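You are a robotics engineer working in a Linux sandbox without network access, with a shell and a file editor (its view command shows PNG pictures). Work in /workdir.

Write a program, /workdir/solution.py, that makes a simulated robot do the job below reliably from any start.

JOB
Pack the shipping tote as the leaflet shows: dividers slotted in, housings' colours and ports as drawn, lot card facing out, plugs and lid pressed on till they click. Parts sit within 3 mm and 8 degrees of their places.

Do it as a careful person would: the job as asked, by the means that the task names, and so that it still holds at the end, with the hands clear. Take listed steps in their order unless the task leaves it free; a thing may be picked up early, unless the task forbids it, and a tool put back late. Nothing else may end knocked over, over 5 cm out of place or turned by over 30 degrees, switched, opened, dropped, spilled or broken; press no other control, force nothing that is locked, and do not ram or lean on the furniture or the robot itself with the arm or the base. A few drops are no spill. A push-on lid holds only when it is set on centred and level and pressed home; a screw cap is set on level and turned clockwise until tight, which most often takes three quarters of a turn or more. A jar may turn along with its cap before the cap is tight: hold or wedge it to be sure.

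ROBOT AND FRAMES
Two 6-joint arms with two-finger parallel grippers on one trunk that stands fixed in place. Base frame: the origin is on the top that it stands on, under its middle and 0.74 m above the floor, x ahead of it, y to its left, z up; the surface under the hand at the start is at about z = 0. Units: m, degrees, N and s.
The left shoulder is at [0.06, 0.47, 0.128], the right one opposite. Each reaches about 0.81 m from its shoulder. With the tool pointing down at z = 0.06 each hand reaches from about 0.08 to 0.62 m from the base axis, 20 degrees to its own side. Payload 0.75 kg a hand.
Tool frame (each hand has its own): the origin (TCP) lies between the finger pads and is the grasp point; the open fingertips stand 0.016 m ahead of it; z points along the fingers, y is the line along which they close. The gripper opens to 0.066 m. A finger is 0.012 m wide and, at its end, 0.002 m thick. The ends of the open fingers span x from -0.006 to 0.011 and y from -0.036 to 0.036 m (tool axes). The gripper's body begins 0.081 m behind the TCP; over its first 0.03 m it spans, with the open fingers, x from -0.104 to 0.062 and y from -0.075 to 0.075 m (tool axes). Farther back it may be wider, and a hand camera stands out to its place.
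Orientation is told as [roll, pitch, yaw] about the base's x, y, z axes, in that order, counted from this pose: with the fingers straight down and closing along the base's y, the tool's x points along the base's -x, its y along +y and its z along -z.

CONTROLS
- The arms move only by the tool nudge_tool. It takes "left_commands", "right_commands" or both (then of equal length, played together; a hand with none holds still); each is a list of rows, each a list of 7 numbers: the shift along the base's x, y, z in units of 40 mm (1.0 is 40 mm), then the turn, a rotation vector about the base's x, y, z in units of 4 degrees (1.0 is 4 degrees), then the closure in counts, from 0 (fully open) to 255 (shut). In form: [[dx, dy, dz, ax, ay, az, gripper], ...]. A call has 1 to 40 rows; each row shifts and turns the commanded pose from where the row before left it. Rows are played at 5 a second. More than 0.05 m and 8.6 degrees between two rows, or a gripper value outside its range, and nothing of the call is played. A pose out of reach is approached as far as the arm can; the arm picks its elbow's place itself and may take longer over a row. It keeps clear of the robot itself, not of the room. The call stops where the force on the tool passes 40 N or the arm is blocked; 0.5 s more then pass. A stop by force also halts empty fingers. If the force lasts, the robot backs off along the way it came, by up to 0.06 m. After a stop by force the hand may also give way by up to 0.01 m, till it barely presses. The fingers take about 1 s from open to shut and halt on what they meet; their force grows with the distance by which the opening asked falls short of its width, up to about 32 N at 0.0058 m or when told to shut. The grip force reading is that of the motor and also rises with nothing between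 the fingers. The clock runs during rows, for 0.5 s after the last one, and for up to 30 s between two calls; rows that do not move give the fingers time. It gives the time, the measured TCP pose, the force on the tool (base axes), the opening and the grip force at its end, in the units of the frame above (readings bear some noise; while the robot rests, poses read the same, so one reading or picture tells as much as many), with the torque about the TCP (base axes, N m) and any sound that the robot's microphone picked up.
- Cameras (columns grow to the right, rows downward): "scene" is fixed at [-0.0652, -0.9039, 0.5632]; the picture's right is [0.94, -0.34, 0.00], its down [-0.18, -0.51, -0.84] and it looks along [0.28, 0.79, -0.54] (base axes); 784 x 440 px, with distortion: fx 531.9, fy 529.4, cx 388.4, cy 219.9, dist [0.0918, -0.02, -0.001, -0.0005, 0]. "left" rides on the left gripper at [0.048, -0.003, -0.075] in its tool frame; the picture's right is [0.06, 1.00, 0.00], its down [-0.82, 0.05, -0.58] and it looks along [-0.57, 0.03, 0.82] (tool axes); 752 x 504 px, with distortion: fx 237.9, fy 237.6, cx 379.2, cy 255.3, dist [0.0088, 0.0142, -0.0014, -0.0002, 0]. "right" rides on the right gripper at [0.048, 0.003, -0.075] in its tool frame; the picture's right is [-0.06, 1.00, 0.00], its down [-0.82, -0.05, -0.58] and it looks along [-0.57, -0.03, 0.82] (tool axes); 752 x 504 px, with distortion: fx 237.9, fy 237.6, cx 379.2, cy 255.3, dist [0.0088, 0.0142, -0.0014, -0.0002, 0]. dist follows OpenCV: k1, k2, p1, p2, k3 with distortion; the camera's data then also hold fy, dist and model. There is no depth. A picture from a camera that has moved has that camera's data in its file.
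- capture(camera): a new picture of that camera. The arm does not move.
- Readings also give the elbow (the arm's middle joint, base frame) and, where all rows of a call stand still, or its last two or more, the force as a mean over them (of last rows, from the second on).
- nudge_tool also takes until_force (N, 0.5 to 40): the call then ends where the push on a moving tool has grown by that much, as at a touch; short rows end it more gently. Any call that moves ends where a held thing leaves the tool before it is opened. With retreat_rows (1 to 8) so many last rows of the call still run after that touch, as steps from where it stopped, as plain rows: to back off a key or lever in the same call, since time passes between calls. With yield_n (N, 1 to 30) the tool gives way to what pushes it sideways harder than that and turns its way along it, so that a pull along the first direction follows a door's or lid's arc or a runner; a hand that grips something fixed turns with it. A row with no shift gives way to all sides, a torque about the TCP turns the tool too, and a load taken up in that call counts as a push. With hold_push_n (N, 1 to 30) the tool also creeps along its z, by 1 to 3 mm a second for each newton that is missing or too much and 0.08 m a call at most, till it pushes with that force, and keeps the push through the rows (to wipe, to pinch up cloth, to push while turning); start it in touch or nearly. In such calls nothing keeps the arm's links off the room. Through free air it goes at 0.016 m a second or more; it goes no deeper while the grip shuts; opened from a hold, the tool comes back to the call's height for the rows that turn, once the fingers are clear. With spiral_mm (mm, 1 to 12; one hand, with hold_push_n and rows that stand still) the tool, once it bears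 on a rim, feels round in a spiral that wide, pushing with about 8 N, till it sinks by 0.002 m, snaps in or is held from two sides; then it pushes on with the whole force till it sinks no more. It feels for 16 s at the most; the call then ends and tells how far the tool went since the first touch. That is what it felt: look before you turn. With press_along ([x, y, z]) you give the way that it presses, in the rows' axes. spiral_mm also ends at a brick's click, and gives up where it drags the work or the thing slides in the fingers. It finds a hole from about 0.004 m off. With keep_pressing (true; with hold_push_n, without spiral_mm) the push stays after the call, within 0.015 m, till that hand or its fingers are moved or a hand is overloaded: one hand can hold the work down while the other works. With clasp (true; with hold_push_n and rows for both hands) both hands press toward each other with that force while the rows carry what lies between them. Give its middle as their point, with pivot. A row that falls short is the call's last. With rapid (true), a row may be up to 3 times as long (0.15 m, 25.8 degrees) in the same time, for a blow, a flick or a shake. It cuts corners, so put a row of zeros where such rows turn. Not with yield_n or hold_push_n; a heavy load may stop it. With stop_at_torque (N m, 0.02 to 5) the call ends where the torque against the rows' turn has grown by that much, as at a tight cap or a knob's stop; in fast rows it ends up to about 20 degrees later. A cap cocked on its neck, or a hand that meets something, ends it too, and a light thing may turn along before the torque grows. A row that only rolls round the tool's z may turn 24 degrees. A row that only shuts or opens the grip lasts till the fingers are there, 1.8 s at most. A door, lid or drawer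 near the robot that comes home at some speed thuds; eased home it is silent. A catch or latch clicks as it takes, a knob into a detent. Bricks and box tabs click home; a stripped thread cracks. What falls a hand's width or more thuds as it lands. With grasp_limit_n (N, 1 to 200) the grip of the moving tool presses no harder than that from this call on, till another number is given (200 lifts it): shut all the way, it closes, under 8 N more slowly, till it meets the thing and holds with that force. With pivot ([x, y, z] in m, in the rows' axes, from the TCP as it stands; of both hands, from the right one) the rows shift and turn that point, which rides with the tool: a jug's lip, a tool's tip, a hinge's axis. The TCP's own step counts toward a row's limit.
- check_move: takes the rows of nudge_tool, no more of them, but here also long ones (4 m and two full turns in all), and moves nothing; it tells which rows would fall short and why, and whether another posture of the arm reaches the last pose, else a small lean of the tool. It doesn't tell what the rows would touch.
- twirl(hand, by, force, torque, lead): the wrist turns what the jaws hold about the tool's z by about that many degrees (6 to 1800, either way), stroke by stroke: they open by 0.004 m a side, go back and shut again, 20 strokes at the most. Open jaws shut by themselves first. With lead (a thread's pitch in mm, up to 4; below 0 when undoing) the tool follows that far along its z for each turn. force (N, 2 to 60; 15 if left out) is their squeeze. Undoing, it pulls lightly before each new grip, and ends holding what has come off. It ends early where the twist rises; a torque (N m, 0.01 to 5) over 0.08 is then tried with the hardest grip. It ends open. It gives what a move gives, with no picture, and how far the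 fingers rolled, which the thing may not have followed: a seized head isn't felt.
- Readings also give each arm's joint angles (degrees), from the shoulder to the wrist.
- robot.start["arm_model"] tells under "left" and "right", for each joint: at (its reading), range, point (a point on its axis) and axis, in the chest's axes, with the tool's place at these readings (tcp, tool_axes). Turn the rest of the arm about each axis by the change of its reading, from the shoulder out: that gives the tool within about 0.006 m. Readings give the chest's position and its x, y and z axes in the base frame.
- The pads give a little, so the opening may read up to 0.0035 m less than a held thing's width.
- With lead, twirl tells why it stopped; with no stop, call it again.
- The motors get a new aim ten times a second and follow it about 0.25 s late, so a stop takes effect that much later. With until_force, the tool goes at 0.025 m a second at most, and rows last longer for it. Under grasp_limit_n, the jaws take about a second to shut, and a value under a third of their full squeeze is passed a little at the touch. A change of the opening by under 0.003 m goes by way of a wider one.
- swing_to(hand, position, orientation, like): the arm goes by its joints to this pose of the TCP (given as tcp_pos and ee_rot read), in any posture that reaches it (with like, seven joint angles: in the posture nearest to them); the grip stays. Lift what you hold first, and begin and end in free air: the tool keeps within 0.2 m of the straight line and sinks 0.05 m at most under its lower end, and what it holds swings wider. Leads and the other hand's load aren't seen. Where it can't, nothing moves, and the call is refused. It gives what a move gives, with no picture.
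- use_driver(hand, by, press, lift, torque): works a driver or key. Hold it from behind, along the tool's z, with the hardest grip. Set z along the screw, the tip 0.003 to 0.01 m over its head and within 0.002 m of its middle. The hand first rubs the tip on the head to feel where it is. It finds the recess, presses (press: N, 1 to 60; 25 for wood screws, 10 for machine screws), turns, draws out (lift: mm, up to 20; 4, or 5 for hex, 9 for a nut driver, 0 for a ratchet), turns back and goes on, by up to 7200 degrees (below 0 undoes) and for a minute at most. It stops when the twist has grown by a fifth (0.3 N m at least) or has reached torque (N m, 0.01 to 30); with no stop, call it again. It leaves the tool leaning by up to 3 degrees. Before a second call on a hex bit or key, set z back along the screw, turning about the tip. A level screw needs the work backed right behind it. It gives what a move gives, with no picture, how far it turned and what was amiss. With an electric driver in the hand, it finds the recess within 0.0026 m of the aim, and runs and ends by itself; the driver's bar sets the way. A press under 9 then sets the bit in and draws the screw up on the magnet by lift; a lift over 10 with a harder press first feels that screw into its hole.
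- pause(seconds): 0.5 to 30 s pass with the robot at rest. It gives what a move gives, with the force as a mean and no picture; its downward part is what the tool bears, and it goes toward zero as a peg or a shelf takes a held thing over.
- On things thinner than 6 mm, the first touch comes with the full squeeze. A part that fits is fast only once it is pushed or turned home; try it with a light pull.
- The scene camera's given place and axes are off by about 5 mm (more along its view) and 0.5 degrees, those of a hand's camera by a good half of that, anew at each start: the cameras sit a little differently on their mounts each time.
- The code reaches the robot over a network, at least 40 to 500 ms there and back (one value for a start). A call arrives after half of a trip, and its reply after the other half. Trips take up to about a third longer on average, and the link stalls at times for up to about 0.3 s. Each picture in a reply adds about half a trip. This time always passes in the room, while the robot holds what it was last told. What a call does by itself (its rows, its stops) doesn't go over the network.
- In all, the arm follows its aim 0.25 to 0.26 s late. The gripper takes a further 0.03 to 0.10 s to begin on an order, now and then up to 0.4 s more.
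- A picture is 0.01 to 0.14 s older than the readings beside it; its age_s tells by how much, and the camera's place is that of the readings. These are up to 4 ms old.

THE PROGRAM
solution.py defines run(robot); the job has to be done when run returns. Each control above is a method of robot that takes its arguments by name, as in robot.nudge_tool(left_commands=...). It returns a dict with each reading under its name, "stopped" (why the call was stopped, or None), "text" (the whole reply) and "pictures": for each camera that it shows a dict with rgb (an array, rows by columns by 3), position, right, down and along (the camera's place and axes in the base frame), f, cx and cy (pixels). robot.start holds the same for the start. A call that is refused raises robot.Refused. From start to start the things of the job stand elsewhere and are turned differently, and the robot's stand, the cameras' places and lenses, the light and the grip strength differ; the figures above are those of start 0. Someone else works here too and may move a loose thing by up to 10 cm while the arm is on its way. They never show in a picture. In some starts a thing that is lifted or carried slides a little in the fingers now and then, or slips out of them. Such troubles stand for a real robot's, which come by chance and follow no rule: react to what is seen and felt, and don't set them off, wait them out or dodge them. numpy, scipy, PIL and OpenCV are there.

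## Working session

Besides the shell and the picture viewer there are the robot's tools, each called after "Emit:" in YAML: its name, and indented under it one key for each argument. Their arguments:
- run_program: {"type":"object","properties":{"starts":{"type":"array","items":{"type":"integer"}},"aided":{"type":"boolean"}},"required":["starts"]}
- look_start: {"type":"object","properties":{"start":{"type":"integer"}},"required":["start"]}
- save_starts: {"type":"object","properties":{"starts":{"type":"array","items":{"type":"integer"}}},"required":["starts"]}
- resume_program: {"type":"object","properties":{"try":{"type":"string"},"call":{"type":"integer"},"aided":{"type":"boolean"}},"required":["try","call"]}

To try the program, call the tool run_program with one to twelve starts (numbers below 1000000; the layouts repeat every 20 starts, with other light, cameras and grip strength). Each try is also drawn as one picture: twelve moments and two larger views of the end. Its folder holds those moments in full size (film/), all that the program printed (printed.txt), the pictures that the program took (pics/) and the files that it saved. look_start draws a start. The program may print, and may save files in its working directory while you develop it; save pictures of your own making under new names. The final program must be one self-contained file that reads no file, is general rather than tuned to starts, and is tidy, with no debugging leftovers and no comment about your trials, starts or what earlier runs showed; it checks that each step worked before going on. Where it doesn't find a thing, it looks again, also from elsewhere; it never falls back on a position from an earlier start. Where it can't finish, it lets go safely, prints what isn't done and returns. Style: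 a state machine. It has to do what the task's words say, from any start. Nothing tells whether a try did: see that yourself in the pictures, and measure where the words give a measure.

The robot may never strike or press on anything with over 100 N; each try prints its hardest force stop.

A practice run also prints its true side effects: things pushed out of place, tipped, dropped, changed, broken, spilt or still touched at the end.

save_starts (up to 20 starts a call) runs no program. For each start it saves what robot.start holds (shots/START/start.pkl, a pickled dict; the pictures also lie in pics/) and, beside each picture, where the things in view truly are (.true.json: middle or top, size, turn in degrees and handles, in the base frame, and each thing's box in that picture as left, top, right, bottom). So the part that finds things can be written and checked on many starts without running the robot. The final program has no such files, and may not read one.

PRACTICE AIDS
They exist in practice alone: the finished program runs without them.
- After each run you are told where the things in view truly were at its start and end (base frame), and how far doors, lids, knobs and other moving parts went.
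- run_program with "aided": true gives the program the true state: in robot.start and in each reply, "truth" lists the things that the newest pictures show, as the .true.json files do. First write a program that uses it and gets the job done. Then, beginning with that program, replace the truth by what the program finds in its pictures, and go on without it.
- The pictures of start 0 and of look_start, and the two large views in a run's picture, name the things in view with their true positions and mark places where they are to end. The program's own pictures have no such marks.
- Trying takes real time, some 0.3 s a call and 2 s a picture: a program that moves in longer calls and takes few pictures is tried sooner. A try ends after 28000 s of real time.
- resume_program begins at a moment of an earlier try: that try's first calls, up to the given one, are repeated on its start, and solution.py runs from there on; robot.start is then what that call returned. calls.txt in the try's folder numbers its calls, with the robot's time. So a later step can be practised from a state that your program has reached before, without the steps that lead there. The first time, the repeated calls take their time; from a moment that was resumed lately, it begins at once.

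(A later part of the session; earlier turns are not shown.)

```bash
cd /workdir && cat src/85_surveyor.py src/40_calibration.py && sed -n 95,327p src/20_shapes.py
```

```text
# ----------------------------------------------------------------- surveying

class Surveyor:
    """Takes the hand cameras round the table to find things."""
    SPOTS = ((0.1, -0.24), (0.27, -0.36), (0.45, -0.38), (0.36, -0.14),
             (0.16, 0.05), (0.42, 0.08), (0.25, 0.33), (0.48, 0.38))

    def __init__(self, scene, planner):
        self.scene, self.planner = scene, planner

    def place_cameras(self):
        """Draws the hands back and finds where the cameras sit on them."""
        for arm in reversed(self.scene.arms):
            arm.move(shift(0.27 - arm.tool[0, 3], 0, max(0.24 - arm.tool[2, 3], 0)) @ arm.tool, 0.2)
            for lean, y in ((25, 0.38), (35, 0.3), (10, 0.45), (0, 0.25)):
                pose = standing(0.3, y * np.sign(arm.shoulder[1]), 0, 0.22) @ turn_y(lean * DEG)
                arm.follow([arm.posture(pose @ DOWNWARD)])
                if self.scene.calibrate_camera(arm):
                    break

    def find_leaflet(self):
        arm = self.scene.arms[0]
        for y, elevation in ((0.0, 42), (0.08, 55), (-0.05, 50)):
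            pose = viewpoint((0.52, y, 0.06), -8 * DEG, elevation * DEG, 0.38)
            if self.planner.view_from(arm, [pose]):
                leaflet = leaflet_in(self.scene.look(arm), standing(0.5, -0.04))
                if leaflet:
                    self.scene.leaflet = leaflet
                    return
        raise Trouble("the leaflet's stand is not in sight")

    def nearer_first(self, spot):
        return sorted(self.scene.arms, key=lambda arm: length(arm.shoulder[:2] - spot[:2]))

    def views_of(self, spot, elevations=(80, 70, 60, 50), turn=0.0, distance=0.33):
        """A picture of a spot from each hand that can get one, the nearer arm's first."""
        for arm in self.nearer_first(spot):
            poses = [viewpoint((*spot[:2], 0), azimuth + turn, elevation * DEG, distance)
                     for elevation in elevations for azimuth in (0, bearing(arm, spot))]
            if self.planner.view_from(arm, poses):
                yield arm, self.scene.look(arm)

    def find_tote(self):
        spots = [(0.28, 0.05), (0.35, 0.04), (0.2, 0.05), (0.28, -0.06), (0.28, 0.16)]
        known = self.scene.tote is not None
        for spot in [self.scene.tote[:2, 3]] + spots if known else spots:
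            for arm, view in self.views_of(spot, (85, 75, 65, 55), distance=0.36):
                if known and self.scene.follow_tote(arm, view) or self.scene.find_tote(arm, view):
                    return
        raise Trouble("the tote is not in sight")

    def calibrate_arms(self):
        """Each hand looks at the tote from several sides, to learn its arm's errors."""
        looks = ((0, 70, 0.3), (0, 62, 0.19), (35, 80, 0.23), (-40, 75, 0.21), (80, 85, 0.19),
                 (0, 45, 0.27), (25, 50, 0.25), (-25, 50, 0.25), (0, 55, 0.36), (0, 35, 0.3))
        for arm in self.scene.arms:
            learnt = 0
            for turn, elevation, distance in looks:
                middle = apply(self.scene.tote, (0, 0, 0.04))
                azimuth = bearing(arm, middle) + turn * DEG * np.sign(arm.shoulder[1])
                pose = viewpoint(middle, azimuth, elevation * DEG, distance)
                if learnt < 5 and self.planner.view_from(arm, [pose], room=0.03):
                    learnt += self.scene.track_tote(arm, self.scene.look(arm), least=0.75)
            if learnt < 3:
                raise Trouble("the tote is not where it was")
            if arm is self.scene.arms[0]:
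                self.find_leaflet()

    def look_at(self, spot, **angles):
        for arm, view in islice(self.views_of(spot, **angles), 1):
            self.scene.track_tote(arm, view, least=0.8)
            self.scene.notice_wood(view)
            self.scene.notice(view)

    def survey(self):
        for spot in self.SPOTS:
            self.look_at(spot)

    def known(self, shape):
        return [thing for thing in self.scene.loose if thing.shape is shape and not thing.unsure]

    def _leads(self, shape):
        """Where something was seen that might be a part of this shape."""
        return [thing.middle for thing in self.scene.loose if thing.shape is shape] + [
            spot for shapes, spot in reversed(self.scene.leads) if shape in shapes
            and all(thing.distance(spot) > 0.015 for thing in self.scene.loose)]

    def examine(self, shape, spot, radius):
        """Seeks a part that lies anyhow near a spot, from three sides; tells if it is there."""
        sightings = []
        distance = 0.2 + shape.body.half[0] / 2
        for turn, elevation in ((0, 85), (50, 62), (-50, 62), (0, 55), (0, 72), (90, 70), (-90, 70)):
            angles = (elevation,), turn * DEG, distance + 0.05 * (not sightings)
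            for arm, view in islice(self.views_of(spot, *angles), int(len(sightings) < 3)):
                self.scene.track_tote(arm, view, least=0.8)
                pixels = self.scene.stray_patch(view, shape, spot, radius)
                if pixels is not None:
                    sightings.append((view, pixels))
                    spot, radius = view.locate(pixels.mean(0), 0.025)[0], 0.06
        thing = posed(shape, sightings, self.scene.obstacles()) if len(sightings) > 1 else None
        if thing is not None:
            self.scene.remember(thing)
        return thing is not None

    def read_mark(self, thing):
        """Looks at an unsure thing from either side, to see which way its mark faces."""
        sides = [np.arctan2(*(sign * thing.pose[1::-1, 1])) for sign in (1, -1)]
        for side, arm in product(sides, self.nearer_first(thing.middle)):
            poses = [viewpoint(thing.middle, side + turn * DEG, elevation * DEG, 0.2)
                     for elevation in (55, 65) for turn in (0, 30, -30)]
            if thing.unsure and self.planner.view_from(arm, poses):
                view = self.scene.look(arm)
                fit = best_match(view, thing, on_table(thing.pose, 3, 3), self.scene.wood_solids())
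                thing = faced([view], Thing(thing.shape, fit.pose if fit.good() else thing.pose))
                self.scene.remember(thing)

    def examine_anew(self, part):
        for thing in list(self.scene.loose):
            if thing.shape is part.shape and thing.distance(part.middle) < 5 * MM:
                self.scene.forget(thing)
        self.examine(part.shape, part.middle, 0.06)

    def examine_tote(self, shape):
        return self.examine(shape, self.scene.tote[:3, 3], 0.15)

    def search(self, shape):
        """Follows up leads and goes over the table, from ever new angles, till it finds a part."""
        for angles in ({"distance": 0.26 + shape.body.half[0] / 2},
                       {"elevations": (55, 65, 45), "distance": 0.24},
                       {"elevations": (65, 75, 55), "turn": 40 * DEG, "distance": 0.28}):
            self._visit(shape, lambda spot: self.look_at(spot, **angles))
            for thing in [thing for thing in self.scene.loose if thing.shape is shape]:
                if not self.known(shape):
                    self.read_mark(thing)
            if not any(thing.shape is shape for thing in self.scene.loose):
                self._visit(shape, lambda spot: self.examine(shape, spot, 0.06))
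                self._visit(shape, lambda spot: self.look_at(spot, **angles), self.SPOTS)
        if not self.known(shape):
            self.examine_tote(shape)
        return bool(self.known(shape))

    def _visit(self, shape, look, more=()):
        seen = []
        while not self.known(shape):
            spots = [np.array(spot[:2]) for spot in self._leads(shape) + list(more)
                     if all(length(old - spot[:2]) > 0.04 for old in seen)]
            if not spots:
                return
            seen.append(spots[0])
            look(spots[0])
# --------------------------------------------------------------- calibration

class Calibration:
    """A Kalman filter over both arms' errors and the tote's pose.

    An arm's errors are its joints' offsets and sag, the place and lean of its foot, the
    seat of its hand, and a rest for each joint that changes as the arm moves.
    """
    DOUBT = np.r_[np.array([1.5, 0.7, 0.7, 3.5, 2.5, 2.5, 0.6, 0.6]) * DEG,
                  np.array([3.5, 3.5, 1.5]) * MM, np.array([0.25, 0.25, 0.01]) * DEG,
                  np.full(3, 0.7 * MM), np.full(3, 0.25 * DEG),
                  np.array([0.05, 0.06, 0.08, 0.15, 0.15, 0.12]) * DEG]
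    SIZE = len(DOUBT)

    def __init__(self, shoulders):
        self.shoulders = shoulders
        self.slots = {name: slice(6 + k * self.SIZE, 6 + (k + 1) * self.SIZE)
                      for k, name in enumerate(shoulders)}
        self.errors = np.zeros(6 + 2 * self.SIZE)
        self.covariance = np.diag(np.r_[np.zeros(6), self.DOUBT, self.DOUBT] ** 2)
        self.postures = {}
        self.tote = None

    def _parts(self, name, q, errors=None):
        """The true pose of an arm's foot, its joints' offsets and the seat of its hand."""
        e = self.errors[self.slots[name]] if errors is None else errors
        upper, fore = np.sin(q[1] + ELBOW_OFFSET), np.sin(q[1] + q[2])
        sag = [0, e[6] * (0.6 * upper + 0.4 * fore - 0.7), e[7] * (fore - 1), 0, 0, 0]
        foot, seat = motion([e[8:14], e[14:20]])
        return shift(*self.shoulders[name]) @ foot, e[:6] + sag + e[20:], seat

    def tool(self, name, q, errors=None):
        """Where the tool truly is at these joint readings."""
        foot, offsets, seat = self._parts(name, q, errors)
        return foot @ forward((0, 0, 0), q + offsets) @ seat

    def posture(self, name, pose):
        """What the joints read when the tool truly is at this pose."""
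        foot, offsets, seat = self._parts(name, backward(self.shoulders[name], pose))
        return backward(np.zeros(3), inverse(foot) @ pose @ inverse(seat)) - offsets

    def _slopes(self, name, q, pose):
        """How a thing at this pose seems to move, in its own axes, with each error."""
        errors, tool = self.errors[self.slots[name]], self.tool(name, q)
        rates = [as_step(inverse(tool) @ self.tool(name, q, errors + 1e-6 * one)) / 1e-6
                 for one in np.eye(self.SIZE)]
        slopes = np.zeros((6, len(self.errors)))
        slopes[:, self.slots[name]] = -adjoint(inverse(pose) @ tool) @ np.transpose(rates)
        return slopes

    def doubt(self, name, q, pose):
        """The covariance that the arm's errors add to a thing seen at this pose."""
        slopes = self._slopes(name, q, pose)
        return slopes @ self.covariance @ slopes.T

    def arm_moved(self, name, q):
        """Forgets the changing rest of the errors, the more the farther the arm went."""
        way = length((q - self.postures.get(name, q)) * (1, 1, 1, 1, 1, 0.3))
        kept = np.exp(-way / (40 * DEG) - 0.01)
        rest = np.arange(self.slots[name].stop - 6, self.slots[name].stop)
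        self.errors[rest] *= kept
        self.covariance[rest] *= kept
        self.covariance[:, rest] *= kept
        self.covariance[rest, rest] += (1 - kept ** 2) * self.DOUBT[-6:] ** 2
        self.postures[name] = q

    def tote_touched(self):
        self.covariance[:6, :6] += spread((3, 3, 0), (0, 0, 1.5))

    def tote_doubt(self, name, q):
        """How the tote's pose as seen by a hand hangs on the errors, and its covariance."""
        slopes = self._slopes(name, q, self.tote)
        slopes[:, :6] = np.eye(6)
        return slopes, slopes @ self.covariance @ slopes.T + spread(0.03, 0.02)

    def learn(self, slopes, moved, doubt, fit):
        self.covariance[:6, :6] += moved
        gain = self.covariance @ slopes.T @ np.linalg.inv(doubt)
        self.errors += gain @ as_step(inverse(self.tote) @ fit.pose)
        self.covariance -= gain @ (doubt - fit.covariance) @ gain.T
        self.covariance = (self.covariance + self.covariance.T) / 2
        self.tote = self.tote @ motion(self.errors[:6])
        self.errors[:6] = 0


    """An upright cylinder about the origin, given in millimetres."""

    def __init__(self, radius, z):
        super().__init__((-radius, radius), (-radius, radius), z)
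        self.radius = radius * MM
        self.corners = np.vstack([(radius * compass(12) + height * UP) * MM for height in z])

    def flanks(self, colour):
        """Lines along its side, two of which make its outline."""
        out = compass(48)
        return np.concatenate([
            line(self.radius * out[k] + self.low * UP, self.radius * out[k] + self.high * UP,
                 out[k - 1], out[k + 1], inner=colour, not_outer=colour)
            for k in range(0, 48, 2)])

    def distance(self, points):
        return np.maximum(length(points[..., :2]) - self.radius, super().distance(points))

    def crossing(self, points, way, margin):
        enter, leave = super().crossing(points, way, margin)
        speed = np.maximum(length(way[..., :2]), 1e-9)
        nearest = -(points * way)[..., :2].sum(-1) / speed ** 2
        gap = length((points + nearest[..., None] * way)[..., :2])
        half = np.sqrt(np.maximum((self.radius + margin / 2) ** 2 - gap ** 2, 0)) / speed
        return np.maximum(enter, nearest - half), np.minimum(leave, nearest + half)


@dataclass
class Grip:
    """Fingers close along this frame's y and reach so deep past its origin."""
    frame: np.ndarray
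    width: float
    depth: float
    cost: float = 0.0


@dataclass
class Mark:
    """A face that is known by a dark spot, or one of a colour, beside a light one."""
    normal: np.ndarray
    dark: np.ndarray
    light: np.ndarray
    colour: int = None


@dataclass(eq=False)
class Shape:
    """A kind of thing. Its origin is the middle of its underside.

    It looks and fits the same in `twins` headings. Rests are the turns in which it
    may lie on the table, upright first. It is righted by quarter turns about its `axle`.
    """
    name: str
    colour: int
    body: Block
    edges: np.ndarray
    solids: list
    grips: tuple = ()
    twins: int = 1
    rests: tuple = (np.eye(4),)
    mark: Mark = None
    axle: tuple = None

    def alike(self, pose):
        return [pose @ turn_z(2 * np.pi * k / self.twins) for k in range(self.twins)]

    def resting(self, place, turn):
        """Its pose when it lies, so turned, with its middle over a place."""
        corners = apply(turn, np.vstack([solid.corners for solid in self.solids]))
        return place @ shift(*-apply(turn, self.body.middle)[:2], -corners[:, 2].min()) @ turn


@dataclass(eq=False)
class Thing:
    """A shape at a pose; it is unsure while it is not known which way its mark faces."""
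    shape: Shape
    pose: np.ndarray
    unsure: bool = False

    @property
    def middle(self):
        return apply(self.pose, self.shape.body.middle)

    @property
    def corners(self):
        return apply(self.pose, np.vstack([solid.corners for solid in self.shape.solids]))

    @property
    def solids(self):
        return [(self.pose, solid) for solid in self.shape.solids]

    @property
    def upright(self):
        return self.pose[2, 2] > 0.9

    def distance(self, point):
        return self.shape.body.distance(apply(inverse(self.pose), point))

    def within(self, pose):
        """The same thing, told in the frame in which its own frame has this pose."""
        return Thing(self.shape, pose @ self.pose)


def patch(x, y, z):
    """A grid of points over ranges given in millimetres."""
    return np.array(list(product(*(np.unique(np.linspace(*r, 5)) for r in (x, y, z))))) * MM


def plate(name, size, mark, tops, sides, depth=7, colour=WHITE, twins=2):
    """It is held at some places of its top edge, the first by choice, or across its height."""
    long, thick, high = size
    body = Block((-long / 2, long / 2), (-thick / 2, thick / 2), (0, high))
    grips = [Grip(shift(x * MM, 0, (high - 6) * MM), thick * MM, depth * MM, 2 * (abs(x) > tops[0]))
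             for x in tops]
    grips += [Grip(shift(x * MM, 0, high / 2 * MM) @ turn_x(90 * DEG), high * MM,
                   (thick / 2 - 1) * MM, abs(x) / 40) for side in sides for x in (side, -side)]
    return Shape(name, colour, body, body.edges(colour), [body], grips, twins,
                 (np.eye(4), turn_x(90 * DEG)), mark)


def notches(places, z):
    dark = np.vstack([patch((x - 1, x + 1), (-1.5, -1.5), z) for x in places])
    return Mark(np.array([0, -1.0, 0]), dark, dark * (1, 1, -1) + 0.032 * UP)


def housing(name, colour):
    body = Block((-30, 30), (-14, 14), (0, 22))
    port = circle(PORT_X / MM, 22, 4.4, lighter=-1, painted=True)
    grips = [Grip(standing(0, 0, 90 * DEG, 11 * MM), 60 * MM, 2 * MM, 2)]
    for x in (0, -18, 18):
        at = shift(x * MM, 0, 11 * MM)
        grips += [Grip(at, 28 * MM, -3 * MM, 4 * bool(x)),
                  Grip(at @ turn_x(90 * DEG), 22 * MM, -5 * MM, 4 * bool(x))]
    mark = Mark(UP, patch((-15, -11), (-2, 2), (22, 22)), patch((8, 15), (-3, 3), (22, 22)))
    return Shape(name, colour, body, np.concatenate([body.edges(colour), port]), [body], grips, 1,
                 (np.eye(4), turn_x(90 * DEG), turn_y(90 * DEG)), mark, axle=(1, 0, 0))


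def plug():
    solids = [Drum(4, (0, 6)), Drum(7.5, (6, 8.5)), Drum(6.75, (8.5, 21))]
    outline = {"inner": RED, "not_outer": RED}
    edges = [circle(0, 21, 6.75, **outline), circle(0, 8.2, 7.5, **outline),
             circle(0, 6.2, 7.5, -UP, **outline), circle(0, 0.2, 3.9, -UP, **outline),
             solids[0].flanks(RED), solids[2].flanks(RED)]
    return Shape("plug", RED, Block((-6, 6), (-6, 6), (4, 21)), np.concatenate(edges), solids,
                 [Grip(shift(z=15.5 * MM), 13.5 * MM, 4 * MM)], 12,
                 (np.eye(4), turn_y(93 * DEG), turn_y(np.pi)), axle=(0, 1, 0))


def lid():
    body = Block((-116, 116), (-68, 68), (7, 10))
    handle, skirt = Block((-35, 35), (-9, 9), (10, 27)), Block((-111, 111), (-63, 63), (0, 7))
    return Shape("lid", BLUE, body, body.edges(BLUE), [body, handle, skirt],
                 [Grip(shift(z=20 * MM), 18 * MM, 5 * MM)], 2, axle=(1, 0, 0))


def tote():
    body = Block((-116, 116), (-68, 68), (0, 50))
    holder = Block((-36, 36), (-85.8, -68), (0, 20))
    walls = [Block((112 * s, 116 * s), (-68, 68), (0, 50)) for s in (1, -1)]
    walls += [Block((-116, 116), (64 * s, 68 * s), (0, 50)) for s in (1, -1)]
    holder_edges = holder.edges(YELLOW)
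    top_rim = (holder_edges["at"][:, 1] < -0.07) & (holder_edges["at"][:, 2] > 0.0195)
    edges = [body.edges(NEUTRAL), holder_edges[top_rim],
             Block((-112.4, 112.4), (-64.35, 64.35), (9, 50)).mouth(),
             Block((-30.9, 30.9), (-82.1, -78.3), (2, 20)).mouth()]
    foam = Block((-112, 112), (-64, 64), (0, 9))
    return Shape("tote", NEUTRAL, body, np.concatenate(edges), walls + [holder, foam])


def obstacle(name, body, colour=ANY):
    return Shape(name, colour, body, body.edges(colour), [body])


PORT_X = -0.013
TOTE, PLUG, LID = tote(), plug(), lid()
LONG_DIVIDER = plate("long divider", (222, 3, 32), notches((-38, 38), (19, 29)),
                     (0, -60, 60), (24, 55, 80))
SHORT_DIVIDER = plate("short divider", (126, 3, 32), notches([0], (3, 13)), (19, -19), (15, 45))
GREEN_BAND = Mark(np.array([0, -1.0, 0]), patch((-24, 24), (-1, -1), (24, 40)),
                  patch((-24, 24), (-1, -1), (0, 16)), GREEN)
CARD = plate("lot card", (60, 2, 40), GREEN_BAND, (0, -17, 17), [18], 3.5, WHITE | GREEN, 1)
PURPLE_HOUSING = housing("purple housing", PURPLE)
ORANGE_HOUSING = housing("orange housing", ORANGE)
PARTS = (LONG_DIVIDER, SHORT_DIVIDER, CARD, PURPLE_HOUSING, ORANGE_HOUSING, PLUG, LID)
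LEAFLET = obstacle("leaflet", Block((0, 2), (-210, 210), (0, 300)), WHITE)
LEAFLET_LEAN = turn_y(30 * DEG)
WALL = obstacle("wall behind the leaflet", Block((210, 500), (-1000, 1000), (0, 1000)))

FINGERTIP = np.array([3.2, 0, 16]) * MM


def finger_edges(opening):
    """The straight parts of the fingers' outlines, in tool axes."""
    parts = []
    for s in (1, -1):
        for start, end, side in (((8, 0, 16), (-0.5, 0, 16), (0, -s, 0)),
                                 ((-2.7, 0.4, 11), (-24.2, 6.47, -48), (0, -s, 0)),
                                 ((9.5, 3.2, 13), (15.34, 15.94, -16), (1, 0, 0))):
            ends = (np.array([start, end]) * MM + (0, opening / 2, 0)) * (1, s, 1)
            parts.append(line(*ends, -UP, side, inner=DARK, lighter=-1, painted=True))
    return np.concatenate(parts)


def finger_hulls(opening):
    """Convex sets of points that enclose the fingers, in tool axes."""
    wedge = list(product((-1.5, 9), (0, 2), [16])) + list(product((-28, 23), (5, 33), [-55]))
    knuckle = [(x, y, z) for y in (4, 26) for x, z in
               ((30, -44), (31, -60), (20, -75), (0, -90), (-30, -90), (-30, -55))]
    return [(np.array(hull) * MM + (0, opening / 2, 0)) * (1, s, 1)
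            for hull in (wedge, knuckle) for s in (1, -1)]


def finger_points(opening):
    """Points on the fingers' skin, in tool axes."""
    back = np.r_[0:20:4, 20:40:5, 40:75:10]
    rim = [np.c_[x, y, 16 - back] for x in (-2.5 - 0.35 * back, 4 - 0.08 * back, 9 + 0.2 * back)
           for y in (0.1 * back, np.minimum(2 + 0.44 * back, 26))]
    return np.vstack([(np.vstack(rim) * MM + (0, opening / 2, 0)) * (1, s, 1) for s in (1, -1)])


def finger_solids(opening):
    """Steps that enclose both fingers, in tool axes."""
    half = opening / 2 / MM
    return [Block((-3 - 0.35 * back, 9 + 0.2 * back), (-wide, wide), (16 - back, 16 - front))
            for front, back in ((0, 10), (10, 22), (22, 40), (40, 97))
            for wide in [half + min(2 + 0.44 * back, 26)]]


HAND_SOLIDS = [Block((-44, 24), (-75, 75), (-111, -81)), Block((24, 62), (-15, 15), (-98, -70)),
               Block((-125, -44), (-24, 24), (-158, -95)), Block((-48, 28), (-32, 32), (-225, -111))]
HAND_POINTS = np.vstack([solid.skeleton(0.03) for solid in HAND_SOLIDS])
```

```bash
cd /workdir && cat src/80_planner.py && sed -n 1,75p src/60_recognition.py
```

```text
# ------------------------------------------------------------------ planning

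HOVER = 0.055
AWKWARD, DEAD_END = 8.0, 30.0

# An arm keeps these points of its hand at least so far from the axis of its own foot.
HAND_CORE = np.array([(0, 40, -94), (0, -40, -94), (0, 0, -196), (0, 0, -20)]) * MM
FOOT_ZONE = 0.135


def viewpoint(subject, azimuth, elevation, distance):
    """The tool pose that puts a subject in the part of the picture above the fingers."""
    return (shift(*subject) @ turn_z(azimuth) @ turn_y(elevation - 90 * DEG) @ shift(z=distance)
            @ turn_y(11 * DEG) @ DOWNWARD @ shift(-0.048, 0, 0.075))


def bearing(arm, point):
    return np.arctan2(point[1] - arm.shoulder[1], point[0] - arm.shoulder[0])


@dataclass
class Leg:
    """One pick and place: the arm, the tool's pose on the part, and the part's two poses.

    It ends in the tote if it is final, in the other hand if it has a taker, else on the table.
    One that slides drags the part under the fingertips instead of lifting it.
    """
    arm: Arm
    shape: Shape
    grip: Grip
    grasp: np.ndarray
    cost: float
    source: np.ndarray
    target: np.ndarray = None
    final: bool = True
    taker: "Leg" = None
    slides: bool = False


def grasps(shape, pace):
    """The ways to hold a shape, as a grip and the tool's pose in the shape's frame."""
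    for grip, spin, tilt in product(shape.grips, (0, np.pi), np.arange(-180, 180, pace) * DEG):
        if not (spin and shape.twins > 1 and grip.frame[2, 2] > 0.9):
            yield grip, (grip.frame @ turn_z(spin) @ turn_y(tilt) @ DOWNWARD
                         @ shift(*grip.depth * UP - FINGERTIP))


def apart(one, other):
    """Whether two hands can hold a part in these ways at the same time."""
    between = inverse(one.grasp) @ other.grasp
    if not -0.51 < between[2, 2] < 0.51:
        return False
    for pose, a, b in ((between, one, other), (inverse(between), other, one)):
        body, fingers = apply(pose, HAND_POINTS), apply(pose, finger_points(b.grip.width + 0.016))
        solids = [(np.eye(4), solid) for solid in HAND_SOLIDS + finger_solids(a.grip.width)]
        if clearance(fingers, solids) < 5 * MM or clearance(body, solids) < 0.02:
            return False
    return True


def cheapest(legs):
    return min(filter(None, legs), key=lambda leg: leg.cost, default=None)


class Planner:
    """Chooses grasps and ways on which the hands keep clear, and takes the arms along them."""

    def __init__(self, scene):
        self.scene = scene

    @staticmethod
    def home(arm):
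        return arm.posture(standing(0.3, arm.shoulder[1] * 0.92, 0, 0.2) @ DOWNWARD)

    def room(self, arm, postures, solids):
        """How near the hand and its load come to anything, at each of these postures."""
        points = [HAND_POINTS, finger_points(arm.asked_opening)[::3]]
        if arm.held:
            points.append(apply(arm.held.pose, arm.held.shape.body.skeleton()))
        tools = [self.scene.calibration.tool(arm.name, q) for q in postures]
        swept = np.array([apply(tool, np.vstack(points)) for tool in tools])
        room = swept[..., 2].min(1)
        for pose, solid in solids:
            room = np.minimum(room, solid.distance(apply(inverse(pose), swept)).min(1))
        return room

    def _surroundings(self, arm):
        other = self.scene.other(arm)
        held = other.held.within(other.tool).solids if other.held else []
        return self.scene.obstacles() + [(other.tool, solid) for solid in HAND_SOLIDS] + held

    def route(self, arm, goal):
        """Postures by which an arm gets to another without a touch; None if there are none."""
        solids = self._surroundings(arm)
        drawn_in = [np.r_[q[0], self.home(arm)[1:5], q[5]] for q in (arm.q, goal)]
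        high = [np.clip(arm.posture(raised(self.scene.calibration.tool(arm.name, q), 0.05)),
                        arm.LOW, arm.HIGH) for q in (arm.q, goal)]
        ends = self.room(arm, [arm.q, goal], solids).min()
        best, best_room = None, min(ends - 2 * MM, 6 * MM)
        for via in ([], high, drawn_in[:1], drawn_in[1:], drawn_in, [high[0], *drawn_in, high[1]]):
            way = [arm.q, *via, goal]
            steps = [np.linspace(a, b, int(abs((b - a) * (3, 3, 2, 1, 1, 1)).max() / 0.15) + 2)
                     for a, b in zip(way, way[1:])]
            room = self.room(arm, np.vstack(steps), solids).min()
            if room > min(ends - 2 * MM, 0.02):
                return way[1:]
            if room > best_room:
                best, best_room = way[1:], room
        return best

    def freer_roll(self, arm, angle):
        """The last joint's reading after a turn by this angle, to the side with more room."""
        postures = [arm.q + side * angle * np.eye(6)[5] for side in (1, -1)]
        near = nearby(self._surroundings(arm), arm.tool[:3, 3], 0.3)
        return max(postures, key=lambda q: (arm.allows(q), clearance(
            apply(self.scene.calibration.tool(arm.name, q), HAND_POINTS), near)))[5]

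    def withdraw(self, arm):
        """Lifts a hand that is down among the things."""
        if self.room(arm, [arm.q], self.scene.obstacles())[0] < 8 * MM:
            arm.move(raised(arm.tool, HOVER), 0.08)

    def park(self, arm):
        home = self.home(arm)
        if abs(arm.q - home)[:5].max() > 8 * DEG:
            arm.follow(self.route(arm, home) or [home])

    def travel(self, arm, pose, alone=True):
        """Takes a hand to a pose, with the other one out of the way; tells if it could."""
        goal, other = arm.posture(pose), self.scene.other(arm)
        if not arm.allows(goal):
            return False
        if alone and other.tool[1, 3] * np.sign(other.shoulder[1]) < 0.36:
            self.park(other)
        if arm.held is None:
            arm.asked_opening = WIDEST
        route = self.route(arm, goal)
        if route:
            arm.follow(route)
        return bool(route)

    def view_from(self, arm, poses, alone=True, room=0.02):
        """Takes a hand to the first of these poses that is free."""
        solids = self.scene.obstacles() if alone else self._surroundings(arm)
        return any(arm.allows(arm.posture(pose))
                   and self.room(arm, [arm.posture(pose)], solids)[0] > room
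                   and self.travel(arm, pose, alone) for pose in poses)

    def effort(self, arm, pose, width, near):
        """How awkward a tool pose and the way down to it are; infinite if impossible."""
        wrist = pose[:3, 3] - HAND * pose[:3, 2] - arm.shoulder
        if pose[2, 2] > -np.cos(62 * DEG) or length(wrist) > UPPER_ARM + FOREARM + 0.02:
            return np.inf
        body, fingers = apply(pose, HAND_POINTS), apply(pose, finger_points(width))
        if body[:, 2].min() < 6 * MM or fingers[:, 2].min() < -MM:
            return np.inf
        low, high = arm.posture(pose), arm.posture(raised(pose, HOVER + 0.01))
        if not (arm.allows(low) and arm.allows(high) and abs(low[5]) < 166 * DEG):
            return np.inf
        body_room = min(clearance(np.vstack([body, body + HOVER * UP]), near), body[:, 2].min())
        finger_room = clearance(fingers, near)
        foot_room = length((apply(pose, HAND_CORE) - arm.shoulder)[:, :2]).min() - FOOT_ZONE
        if body_room < 6 * MM or finger_room < -1.5 * MM or foot_room < 0:
            return np.inf
        lean = np.arccos(np.clip(-pose[2, 2], -1, 1))
        return ((lean / (25 * DEG)) ** 2 + (max(55 * DEG - high[2], 0) / (20 * DEG)) ** 2
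                + 0.3 * (low[5] / np.pi) ** 2 + max(1 - body_room / 0.025, 0) * 3
                + max(1 - finger_room / 0.005, 0) * 2 + max(1 - foot_room / 0.025, 0) * 6
                + 4 * arm.mishaps_near(low))

    def picks(self, part, pace=15, near=None):
        """Legs, as yet without a target, for all ways to take a part; the easiest first."""
        if near is None:
            near = nearby(self.scene.obstacles(but=part), part.middle, 0.22)
        legs = [cheapest(Leg(arm, part.shape, grip, grasp,
                             grip.cost + self.effort(arm, pose @ grasp, grip.width, near), pose)
                         for pose in part.shape.alike(part.pose))
                for arm, (grip, grasp) in product(self.scene.arms, grasps(part.shape, pace))]
        return sorted((leg for leg in legs if leg.cost < np.inf), key=lambda leg: leg.cost)

    def onto(self, part, picks, target, bound=np.inf):
        """The easiest of these picks that can end at a pose; None if none is under the bound."""
        near, best = nearby(self.scene.obstacles(but=part), target[:3, 3], 0.22), None
        for leg, pose in product(picks, part.shape.alike(target)):
            if leg.cost < bound:
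                cost = leg.cost + self.effort(leg.arm, pose @ leg.grasp, leg.grip.width, near)
                if cost < bound:
                    best, bound = replace(leg, cost=cost, target=pose), cost
        return best

    def free_places(self, part):
        """Places on the table with room for a part, those that both arms reach best first."""
        grid = np.array(list(product(np.arange(0.05, 0.55, 0.01), np.arange(-0.5, 0.5, 0.01),
                                     [0.012])))
        room = np.min([solid.distance(apply(inverse(pose), grid))
                       for pose, solid in self.scene.obstacles(but=part)], axis=0)
        room -= length(part.shape.body.half[:2])
        stretch = np.max([length((grid - arm.shoulder)[:, :2]) for arm in self.scene.arms], 0)
        wanted = 0.035 if part.upright else 0.14
        cost = np.where(room > 0.016, stretch + 3 * np.maximum(wanted - room, 0), np.inf)
        while cost.min() < np.inf:
            best = grid[np.argmin(cost)]
            yield standing(*best[:2])
            cost[length(grid - best) < 0.05] = np.inf

    @staticmethod
    def lays(shape, place, quarters):
        """A shape's poses on a place, so many quarter turns from upright."""
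        turns = [motion(np.r_[0, 0, 0, shape.axle] * quarters * sense * np.pi / 2)
                 for sense in (1, -1)[:1 + (quarters == 1)]]
        yaws = np.arange(0, 359 / (1 if quarters else shape.twins), 30) * DEG
        return [shape.resting(place @ turn_z(yaw), turn) for turn in turns for yaw in yaws]

    def relay(self, part, picks, target):
        """A leg that stands a part on the table, where it is best picked for its place."""
        finishes, best = self.picks(Thing(part.shape, target)), None
        for place in islice(self.free_places(part), 8):
            for halfway in self.lays(part.shape, place, 0):
                bound = best.cost if best else np.inf
                first = self.onto(part, picks, halfway, bound)
                second = first and self.onto(part, finishes, halfway, bound - first.cost)
                if first:
                    cost = first.cost + (second.cost if second else DEAD_END)
                    best = cheapest([best, replace(first, cost=cost, final=False)])
        return best

    def roll(self, part, picks):
        """A leg that lays a fallen part a quarter nearer to upright, or where that can be done."""
        quarters = max(round(np.arccos(np.clip(part.pose[2, 2], -1, 1)) / (np.pi / 2)), 1)
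        for level, place in product(range(1, quarters + 1), islice(self.free_places(part), 6)):
            legs = [self.onto(part, picks, pose) for pose in self.lays(part.shape, place, level)]
            for leg in sorted(filter(None, legs), key=lambda leg: leg.cost):
                near = nearby(self.scene.obstacles(but=part), place[:3, 3], 0.22)
                later = self.picks(Thing(part.shape, leg.target), 5, near)
                if any(self.onto(part, later, pose)
                       for pose in self.lays(part.shape, place, level - 1)):
                    return replace(leg, final=False)
        return None

    def meeting(self, giver, taker):
        """The giver's leg to where both hands hold the part at ease; None if there is none."""
        a, b = giver.grasp, taker.grasp
        up = -unit(a[:3, 2] + b[:3, 2])
        left = unit(b[:3, 2] - a[:3, 2]) * np.sign(giver.arm.shoulder[1])
        held = frame([np.cross(left, up), left, up]) @ shift(*-(a[:3, 3] + b[:3, 3]) / 2)
        height = 0.075 - Thing(giver.shape, held).corners[:, 2].min()
        legs, tote = [], Thing(TOTE, self.scene.tote)
        for x, y in product((0.17, 0.27), (-0.12, 0.0, 0.12)):
            near = nearby(self.scene.obstacles(), np.array([x, y, height]), 0.22)
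            for yaw in (0, 25 * DEG, -25 * DEG):
                part = Thing(giver.shape, standing(x, y, yaw, height) @ held)
                if clearance(apply(part.pose, part.shape.body.skeleton()), near) > 0.015:
                    cost = sum(leg.cost + self.effort(leg.arm, part.pose @ leg.grasp, 0.03, near)
                               for leg in (giver, taker))
                    cost += 2 * (tote.distance((x, y, 0)) < 0.03)
                    legs.append(replace(giver, cost=cost, target=part.pose, final=False,
                                        taker=taker))
        return cheapest(leg for leg in legs if leg.cost < np.inf)

    def pass_on(self, part, picks, target):
        """A leg that gives a part to the other hand, to be packed or given back in a new grasp."""
        def variants(legs):
            return [replace(leg, grasp=turn @ leg.grasp)
                    for leg in legs for turn in part.shape.alike(np.eye(4))]

        def pairs(givers, takers):
            return ((a, b) for a, b in sorted(product(givers, takers),
                                              key=lambda pair: pair[0].cost + pair[1].cost)
                    if a.arm is not b.arm and apart(a, b))

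        def meetings(givers, takers):
            return filter(None, (self.meeting(*pair) for pair in islice(pairs(givers, takers), 40)))

        finishes = variants(self.picks(Thing(part.shape, target)))
        leg = cheapest(islice(meetings(picks, finishes), 8))
        if leg:
            return leg
        helpers = variants(Leg(arm, part.shape, grip, grasp, 100 * grip.width, part.pose)
                           for arm in self.scene.arms for grip, grasp in grasps(part.shape, 45))
        return next((leg for giver, helper in pairs(picks, helpers)
                     if any(meetings([helper], finishes))
                     and (leg := self.meeting(giver, helper))), None)

    def drag(self, part, target):
        """A leg that slides a part to where it can be taken; None if there is none."""
        shape, near = part.shape, nearby(self.scene.obstacles(but=part), part.middle, 0.28)
        along = part.pose[:3, np.argmax(shape.body.half)]
        top = shape.body.crossing(shape.body.middle, part.pose[2, :3], 0)[1]
        on_top = standing(*part.middle[:2], np.arctan2(along[0], -along[1]), part.middle[2] + top)
        grip = Grip(inverse(part.pose) @ on_top, min(shape.body.half.max() - 0.008, 0.04), 0.0)
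        presses = self.picks(Thing(replace(shape, grips=[grip], twins=1), part.pose), 15, near)
        skin = apply(part.pose, shape.body.skeleton(0.006)) + 2 * MM * UP
        for far, way in product((0.012, 0.025, 0.04, 0.06), compass(16)):
            step = far * (on_top[:3, :3] @ way)
            swept = np.vstack([skin + share * step for share in (0.3, 0.6, 1)])
            if clearance(swept, near) < min(clearance(skin, near), 0) - 0.5 * MM:
                continue
            moved, beyond = part.within(shift(*step)), shift(*1.25 * step) @ part.pose
            leg = next((leg for leg in presses
                        if self.effort(leg.arm, beyond @ leg.grasp, grip.width, near) < np.inf), None)
            if leg and self.plan(part, self.picks(moved, 15, near), target):
                return replace(leg, target=beyond, slides=True)
        return None

    def put_aside(self, part, hold):
        """A leg that lays a held part on the table, turned as it is."""
        places = islice(self.free_places(part), 20)
        turn = frame(hold.arm.held.within(hold.arm.tool).pose[:3, :3])
        legs = (self.onto(part, [hold], raised(part.shape.resting(place @ turn_z(yaw), turn), drop))
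                for drop, place, yaw in product((0, 0.02), places, np.arange(4) * 90 * DEG))
        return next((replace(leg, final=False) for leg in legs if leg), None)

    def plan(self, part, picks, target):
        """The next leg of a part's way to its place; None if there is none."""
        direct = self.onto(part, picks, target)
        if direct and direct.cost < AWKWARD or not picks:
            return direct
        if part.shape.axle is None:
            return direct or self.pass_on(part, picks, target)
        relay = self.relay(part, picks, target)
        if relay and not (direct and part.upright and direct.cost < relay.cost + 3):
            return relay
        return direct or self.roll(part, picks)

# --------------------------------------------------------------- recognition

WOOD_HEIGHT, SLOT_FLOOR, PLUG_STEM = 0.015, 0.005, 0.006


def on_table(pose, mm, degrees, height=1.5, lean=0.3):
    """The covariance, in a thing's own axes, for a thing that may slide on the table."""
    into = adjoint(frame(pose[:3, :3].T))
    return into @ spread((mm, mm, height), (lean, lean, degrees)) @ into.T


def in_workspace(point):
    return -0.06 < point[0] < 0.72 and abs(point[1]) < 0.68


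def match(view, thing, covariance, screens=(), search=True):
    """Fits a thing near its supposed pose, first by its outline if that is asked for."""
    shape = thing.shape
    start = view.search(shape.body, shape.colour, thing.pose, covariance) if search else None
    screens = [(None, solid) for solid in shape.solids] + list(screens)
    return view.fit(shape.edges, thing.pose, covariance, screens, start, reach=8)


def best_match(view, thing, covariance, screens):
    """The fit from the supposed pose or, if that is poor, a better one by the outline."""
    fit = match(view, thing, covariance, screens, search=False)
    if fit.good(0.85):
        return fit
    return max(fit, match(view, thing, covariance, screens), key=lambda f: f.share + f.weakest)


def contrast(view, thing):
    """How plainly a thing shows its mark; None if that cannot be told from here."""
    shape = thing.shape
    if shape.mark is None or shape.twins > 1 and abs(thing.pose[2, 2]) > 0.9:
        return None
    contrasts = [view.contrast(shape.mark, pose) for pose in shape.alike(thing.pose)]
    return max((c for c in contrasts if c is not None), default=None)


def faced(views, thing):
    """A box turned so that its mark is where the pictures show it, and nowhere else."""
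    if thing.shape.mark is None:
        return thing
    middle = thing.shape.body.middle
    options = [Thing(thing.shape, thing.pose @ shift(*middle) @ turn @ shift(*-middle))
               for turn in (np.eye(4), turn_x(np.pi), turn_z(np.pi), turn_y(np.pi))]
    options = options[:4 // thing.shape.twins]
    seen = [[c for view in views if (c := contrast(view, option)) is not None]
            for option in options]
    scores = [sum(c - 0.1 for c in some) + option.upright * 1e-3
              for some, option in zip(seen, options)]
    best, plainest = options[np.argmax(scores)], max(chain(*seen), default=0.1)
    best.unsure = plainest < 0.13 and (not best.upright if best.shape.twins > 1 else plainest > 0.08)
    return best


def guesses(view, pixels, shape, wood):
    """The ways in which a thing of this shape could lie under a patch."""
    for turn in shape.rests:
        lying = Thing(shape, shape.resting(np.eye(4), turn))
        place, _, _ = view.footprint(pixels, lying.middle[2] + 2 * MM)
        if lying.upright and any(block.distance(apply(inverse(pose), place[:3, 3])) <= 0
                                 for pose, block in wood):
            foot = (SLOT_FLOOR if shape.colour & WHITE
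                    else WOOD_HEIGHT - PLUG_STEM * (shape is PLUG))
            place = raised(view.footprint(pixels, lying.middle[2] + foot + 2 * MM)[0], foot)
        if shape is PLUG:
            headings = [0] if abs(turn[2, 2]) > 0.9 else [0, np.pi]
        else:
            headings = [0, np.pi / 2] if shape.colour & (PURPLE | ORANGE) else [0]
        for yaw in headings:
            yield lying.within(place @ turn_z(yaw))
```

```bash
cd /workdir && python3 - <<'P'
from ed import *
sub('30','''            gaps, found = self._match(seen, pixels, normals, np.minimum(2.2 + 3 * doubt, limit))
''','''            grain = np.maximum(length(pull) * self.SHAPE_DOUBT, 1)
            gaps, found = self._match(seen, pixels, normals,
                                      np.minimum(2.2 * grain + 3 * doubt, limit * grain))
            gaps, slopes = gaps / grain, slopes / grain[:, None]
''','''    """A picture of a hand camera, with its colours classed and the camera's pose."""
''','''    """A picture of a hand camera, with its colours classed and the camera's pose."""
    SHAPE_DOUBT = 0.4 * MM
''')
P
python3 build.py - 
cat > dev/k1.py <<'P'
import sys;sys.path.insert(0,'/workdir/dev')
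from rp import *
import copy
ims=[]
for a in sys.argv[1:]:
    run,n=a.split(':');n=int(n)
    m=loadrun(run);m.KEEP=lambda k:k==n
    new=loadrun(run,True)
    old=m.View.fit;done=[]
    def g(v,edges,guess,cov,screens=(),*a,**k):
        r=old(v,edges,guess,cov,screens,*a,**k)
        if v.n==n and edges is m.TOTE.edges:
            out=['%.2f %d w%.2f'%(r.share,r.count,r.weakest)]
            for sd in (.3e-3,.4e-3,.5e-3):
                v.SHAPE_DOUBT=sd;q=new.View.fit(v,edges,guess,cov,screens,*a,**k);out.append('%.2f %d w%.2f'%(q.share,q.count,q.weakest))
                if sd==.4e-3:
                    out.append(m.as_step(m.inverse(guess)@q.pose)*m.U)
                    if not done: t=m.Thing(m.TOTE,q.pose);t.screens=screens;ims.append(show(m,v,[t],1));done.append(1)
            print(run,n,*out,sep=' | ')
        return r
    m.View.fit=g
    replay(m,run,n)
mont(ims,2,'v/m.png',1)
P
rm -f v/m.png; python3 dev/k1.py 021_start11:298 021_start16:230 021_start18:276 021_start9:575
```

```text
021_start11 | 298 | 0.66 93 w0.62 | 0.71 99 w0.66 | 0.79 110 w0.78 | [-0.3  0.   0.2  0.   0.1 -0. ] | 0.94 130 w0.93
021_start11 | 298 | 0.58 83 w0.61 | 0.58 80 w0.57 | 0.78 112 w0.76 | [-1.4 -0.1  0.1  0.1  0.  -0. ] | 0.91 129 w0.86
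021_start11 | 298 | 0.58 83 w0.61 | 0.65 94 w0.67 | 0.77 110 w0.76 | [-1.5 -0.1  0.1  0.1  0.  -0. ] | 0.91 129 w0.86
021_start11 | 298 | 0.60 86 w0.62 | 0.65 93 w0.66 | 0.80 115 w0.78 | [-1.4 -0.1  0.1  0.1  0.  -0.1] | 0.91 129 w0.86
021_start11 | 298 | 0.60 85 w0.63 | 0.66 95 w0.68 | 0.76 109 w0.75 | [-1.6 -0.1  0.1  0.1  0.  -0. ] | 0.92 130 w0.86
021_start11 | 298 | 0.57 81 w0.57 | 0.57 80 w0.57 | 0.63 91 w0.63 | [ 7.8  1.6  1.6  0.1  0.2 -1.8] | 0.77 114 w0.75
021_start11 | 298 | 0.59 85 w0.62 | 0.65 94 w0.67 | 0.76 108 w0.75 | [-1.6 -0.1  0.1  0.1  0.  -0. ] | 0.92 130 w0.86
021_start16 | 230 | 0.60 82 w0.56 | 0.68 93 w0.69 | 0.81 109 w0.81 | [-2.2 -0.5 -0.1 -0.   0.   0.4] | 0.92 124 w0.86
021_start16 | 230 | 0.59 80 w0.55 | 0.66 91 w0.65 | 0.84 113 w0.83 | [-2.4 -0.5 -0.1 -0.   0.   0.4] | 0.92 123 w0.86
021_start16 | 230 | 0.61 84 w0.57 | 0.65 89 w0.64 | 0.84 114 w0.84 | [-2.4 -0.5 -0.1 -0.   0.   0.4] | 0.92 124 w0.86
021_start16 | 230 | 0.62 85 w0.57 | 0.65 89 w0.64 | 0.84 113 w0.83 | [-2.3 -0.5 -0.1 -0.   0.   0.4] | 0.92 124 w0.86
021_start16 | 230 | 0.59 80 w0.56 | 0.65 89 w0.64 | 0.85 115 w0.84 | [-2.4 -0.5 -0.1 -0.   0.   0.4] | 0.92 123 w0.86
021_start16 | 230 | 0.16 35 w0.16 | 0.36 110 w0.27 | 0.42 135 w0.25 | [-61.3  -0.7  -0.   -0.    0.    0.3] | 0.22 75 w0.17
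021_start16 | 230 | 0.61 83 w0.57 | 0.65 89 w0.64 | 0.87 117 w0.85 | [-2.4 -0.5 -0.1 -0.   0.   0.4] | 0.92 123 w0.86
021_start18 | 276 | 0.64 77 w0.65 | 0.59 71 w0.61 | 0.59 71 w0.61 | [ 0.3  0.7  0.2  0.1 -0.1  0. ] | 0.83 100 w0.79
021_start18 | 276 | 0.60 69 w0.63 | 0.70 81 w0.72 | 0.72 84 w0.72 | [ 2.6  1.6 -0.3 -0.1  0.  -1.5] | 0.80 94 w0.77
021_start18 | 276 | 0.61 71 w0.64 | 0.67 78 w0.69 | 0.72 84 w0.72 | [ 2.5  1.6 -0.3 -0.1  0.  -1.6] | 0.85 99 w0.81
021_start18 | 276 | 0.64 74 w0.66 | 0.72 83 w0.73 | 0.72 84 w0.72 | [ 2.5  1.6 -0.3 -0.1  0.  -1.6] | 0.85 100 w0.81
021_start18 | 276 | 0.48 61 w0.46 | 0.57 73 w0.51 | 0.62 78 w0.57 | [32.9  0.8 -0.2 -0.1  0.   0.6] | 0.72 91 w0.64
021_start18 | 276 | 0.37 44 w0.37 | 0.60 75 w0.53 | 0.58 72 w0.53 | [32.7  1.1 -0.1 -0.1  0.   0.3] | 0.32 43 w0.35
021_start18 | 276 | 0.62 72 w0.65 | 0.69 80 w0.71 | 0.72 83 w0.72 | [ 2.7  1.7 -0.4 -0.1  0.1 -1.6] | 0.80 94 w0.77
021_start9 | 575 | 0.62 86 w0.61 | 0.69 96 w0.69 | 0.87 122 w0.87 | [-0.6  0.2 -0.   0.  -0.  -0.5] | 0.96 133 w0.91
021_start9 | 575 | 0.62 86 w0.61 | 0.68 95 w0.68 | 0.86 121 w0.86 | [-0.6  0.2 -0.   0.  -0.  -0.6] | 0.96 133 w0.91
021_start9 | 575 | 0.62 86 w0.61 | 0.69 95 w0.69 | 0.86 120 w0.86 | [-0.6  0.2 -0.   0.  -0.  -0.5] | 0.96 133 w0.91
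021_start9 | 575 | 0.62 86 w0.61 | 0.72 100 w0.73 | 0.86 121 w0.87 | [-0.6  0.2 -0.   0.  -0.  -0.5] | 0.96 133 w0.91
021_start9 | 575 | 0.47 67 w0.44 | 0.65 92 w0.59 | 0.71 100 w0.62 | [-48.5   0.7  -0.    0.   -0.   -0.5] | 0.84 118 w0.72
021_start9 | 575 | 0.50 68 w0.46 | 0.57 78 w0.51 | 0.77 104 w0.70 | [-16.3   0.4  -0.1   0.   -0.   -0.6] | 0.87 118 w0.74
021_start9 | 575 | 0.62 86 w0.61 | 0.71 100 w0.72 | 0.88 123 w0.87 | [-0.6  0.2 -0.   0.  -0.  -0.5] | 0.96 133 w0.91
```

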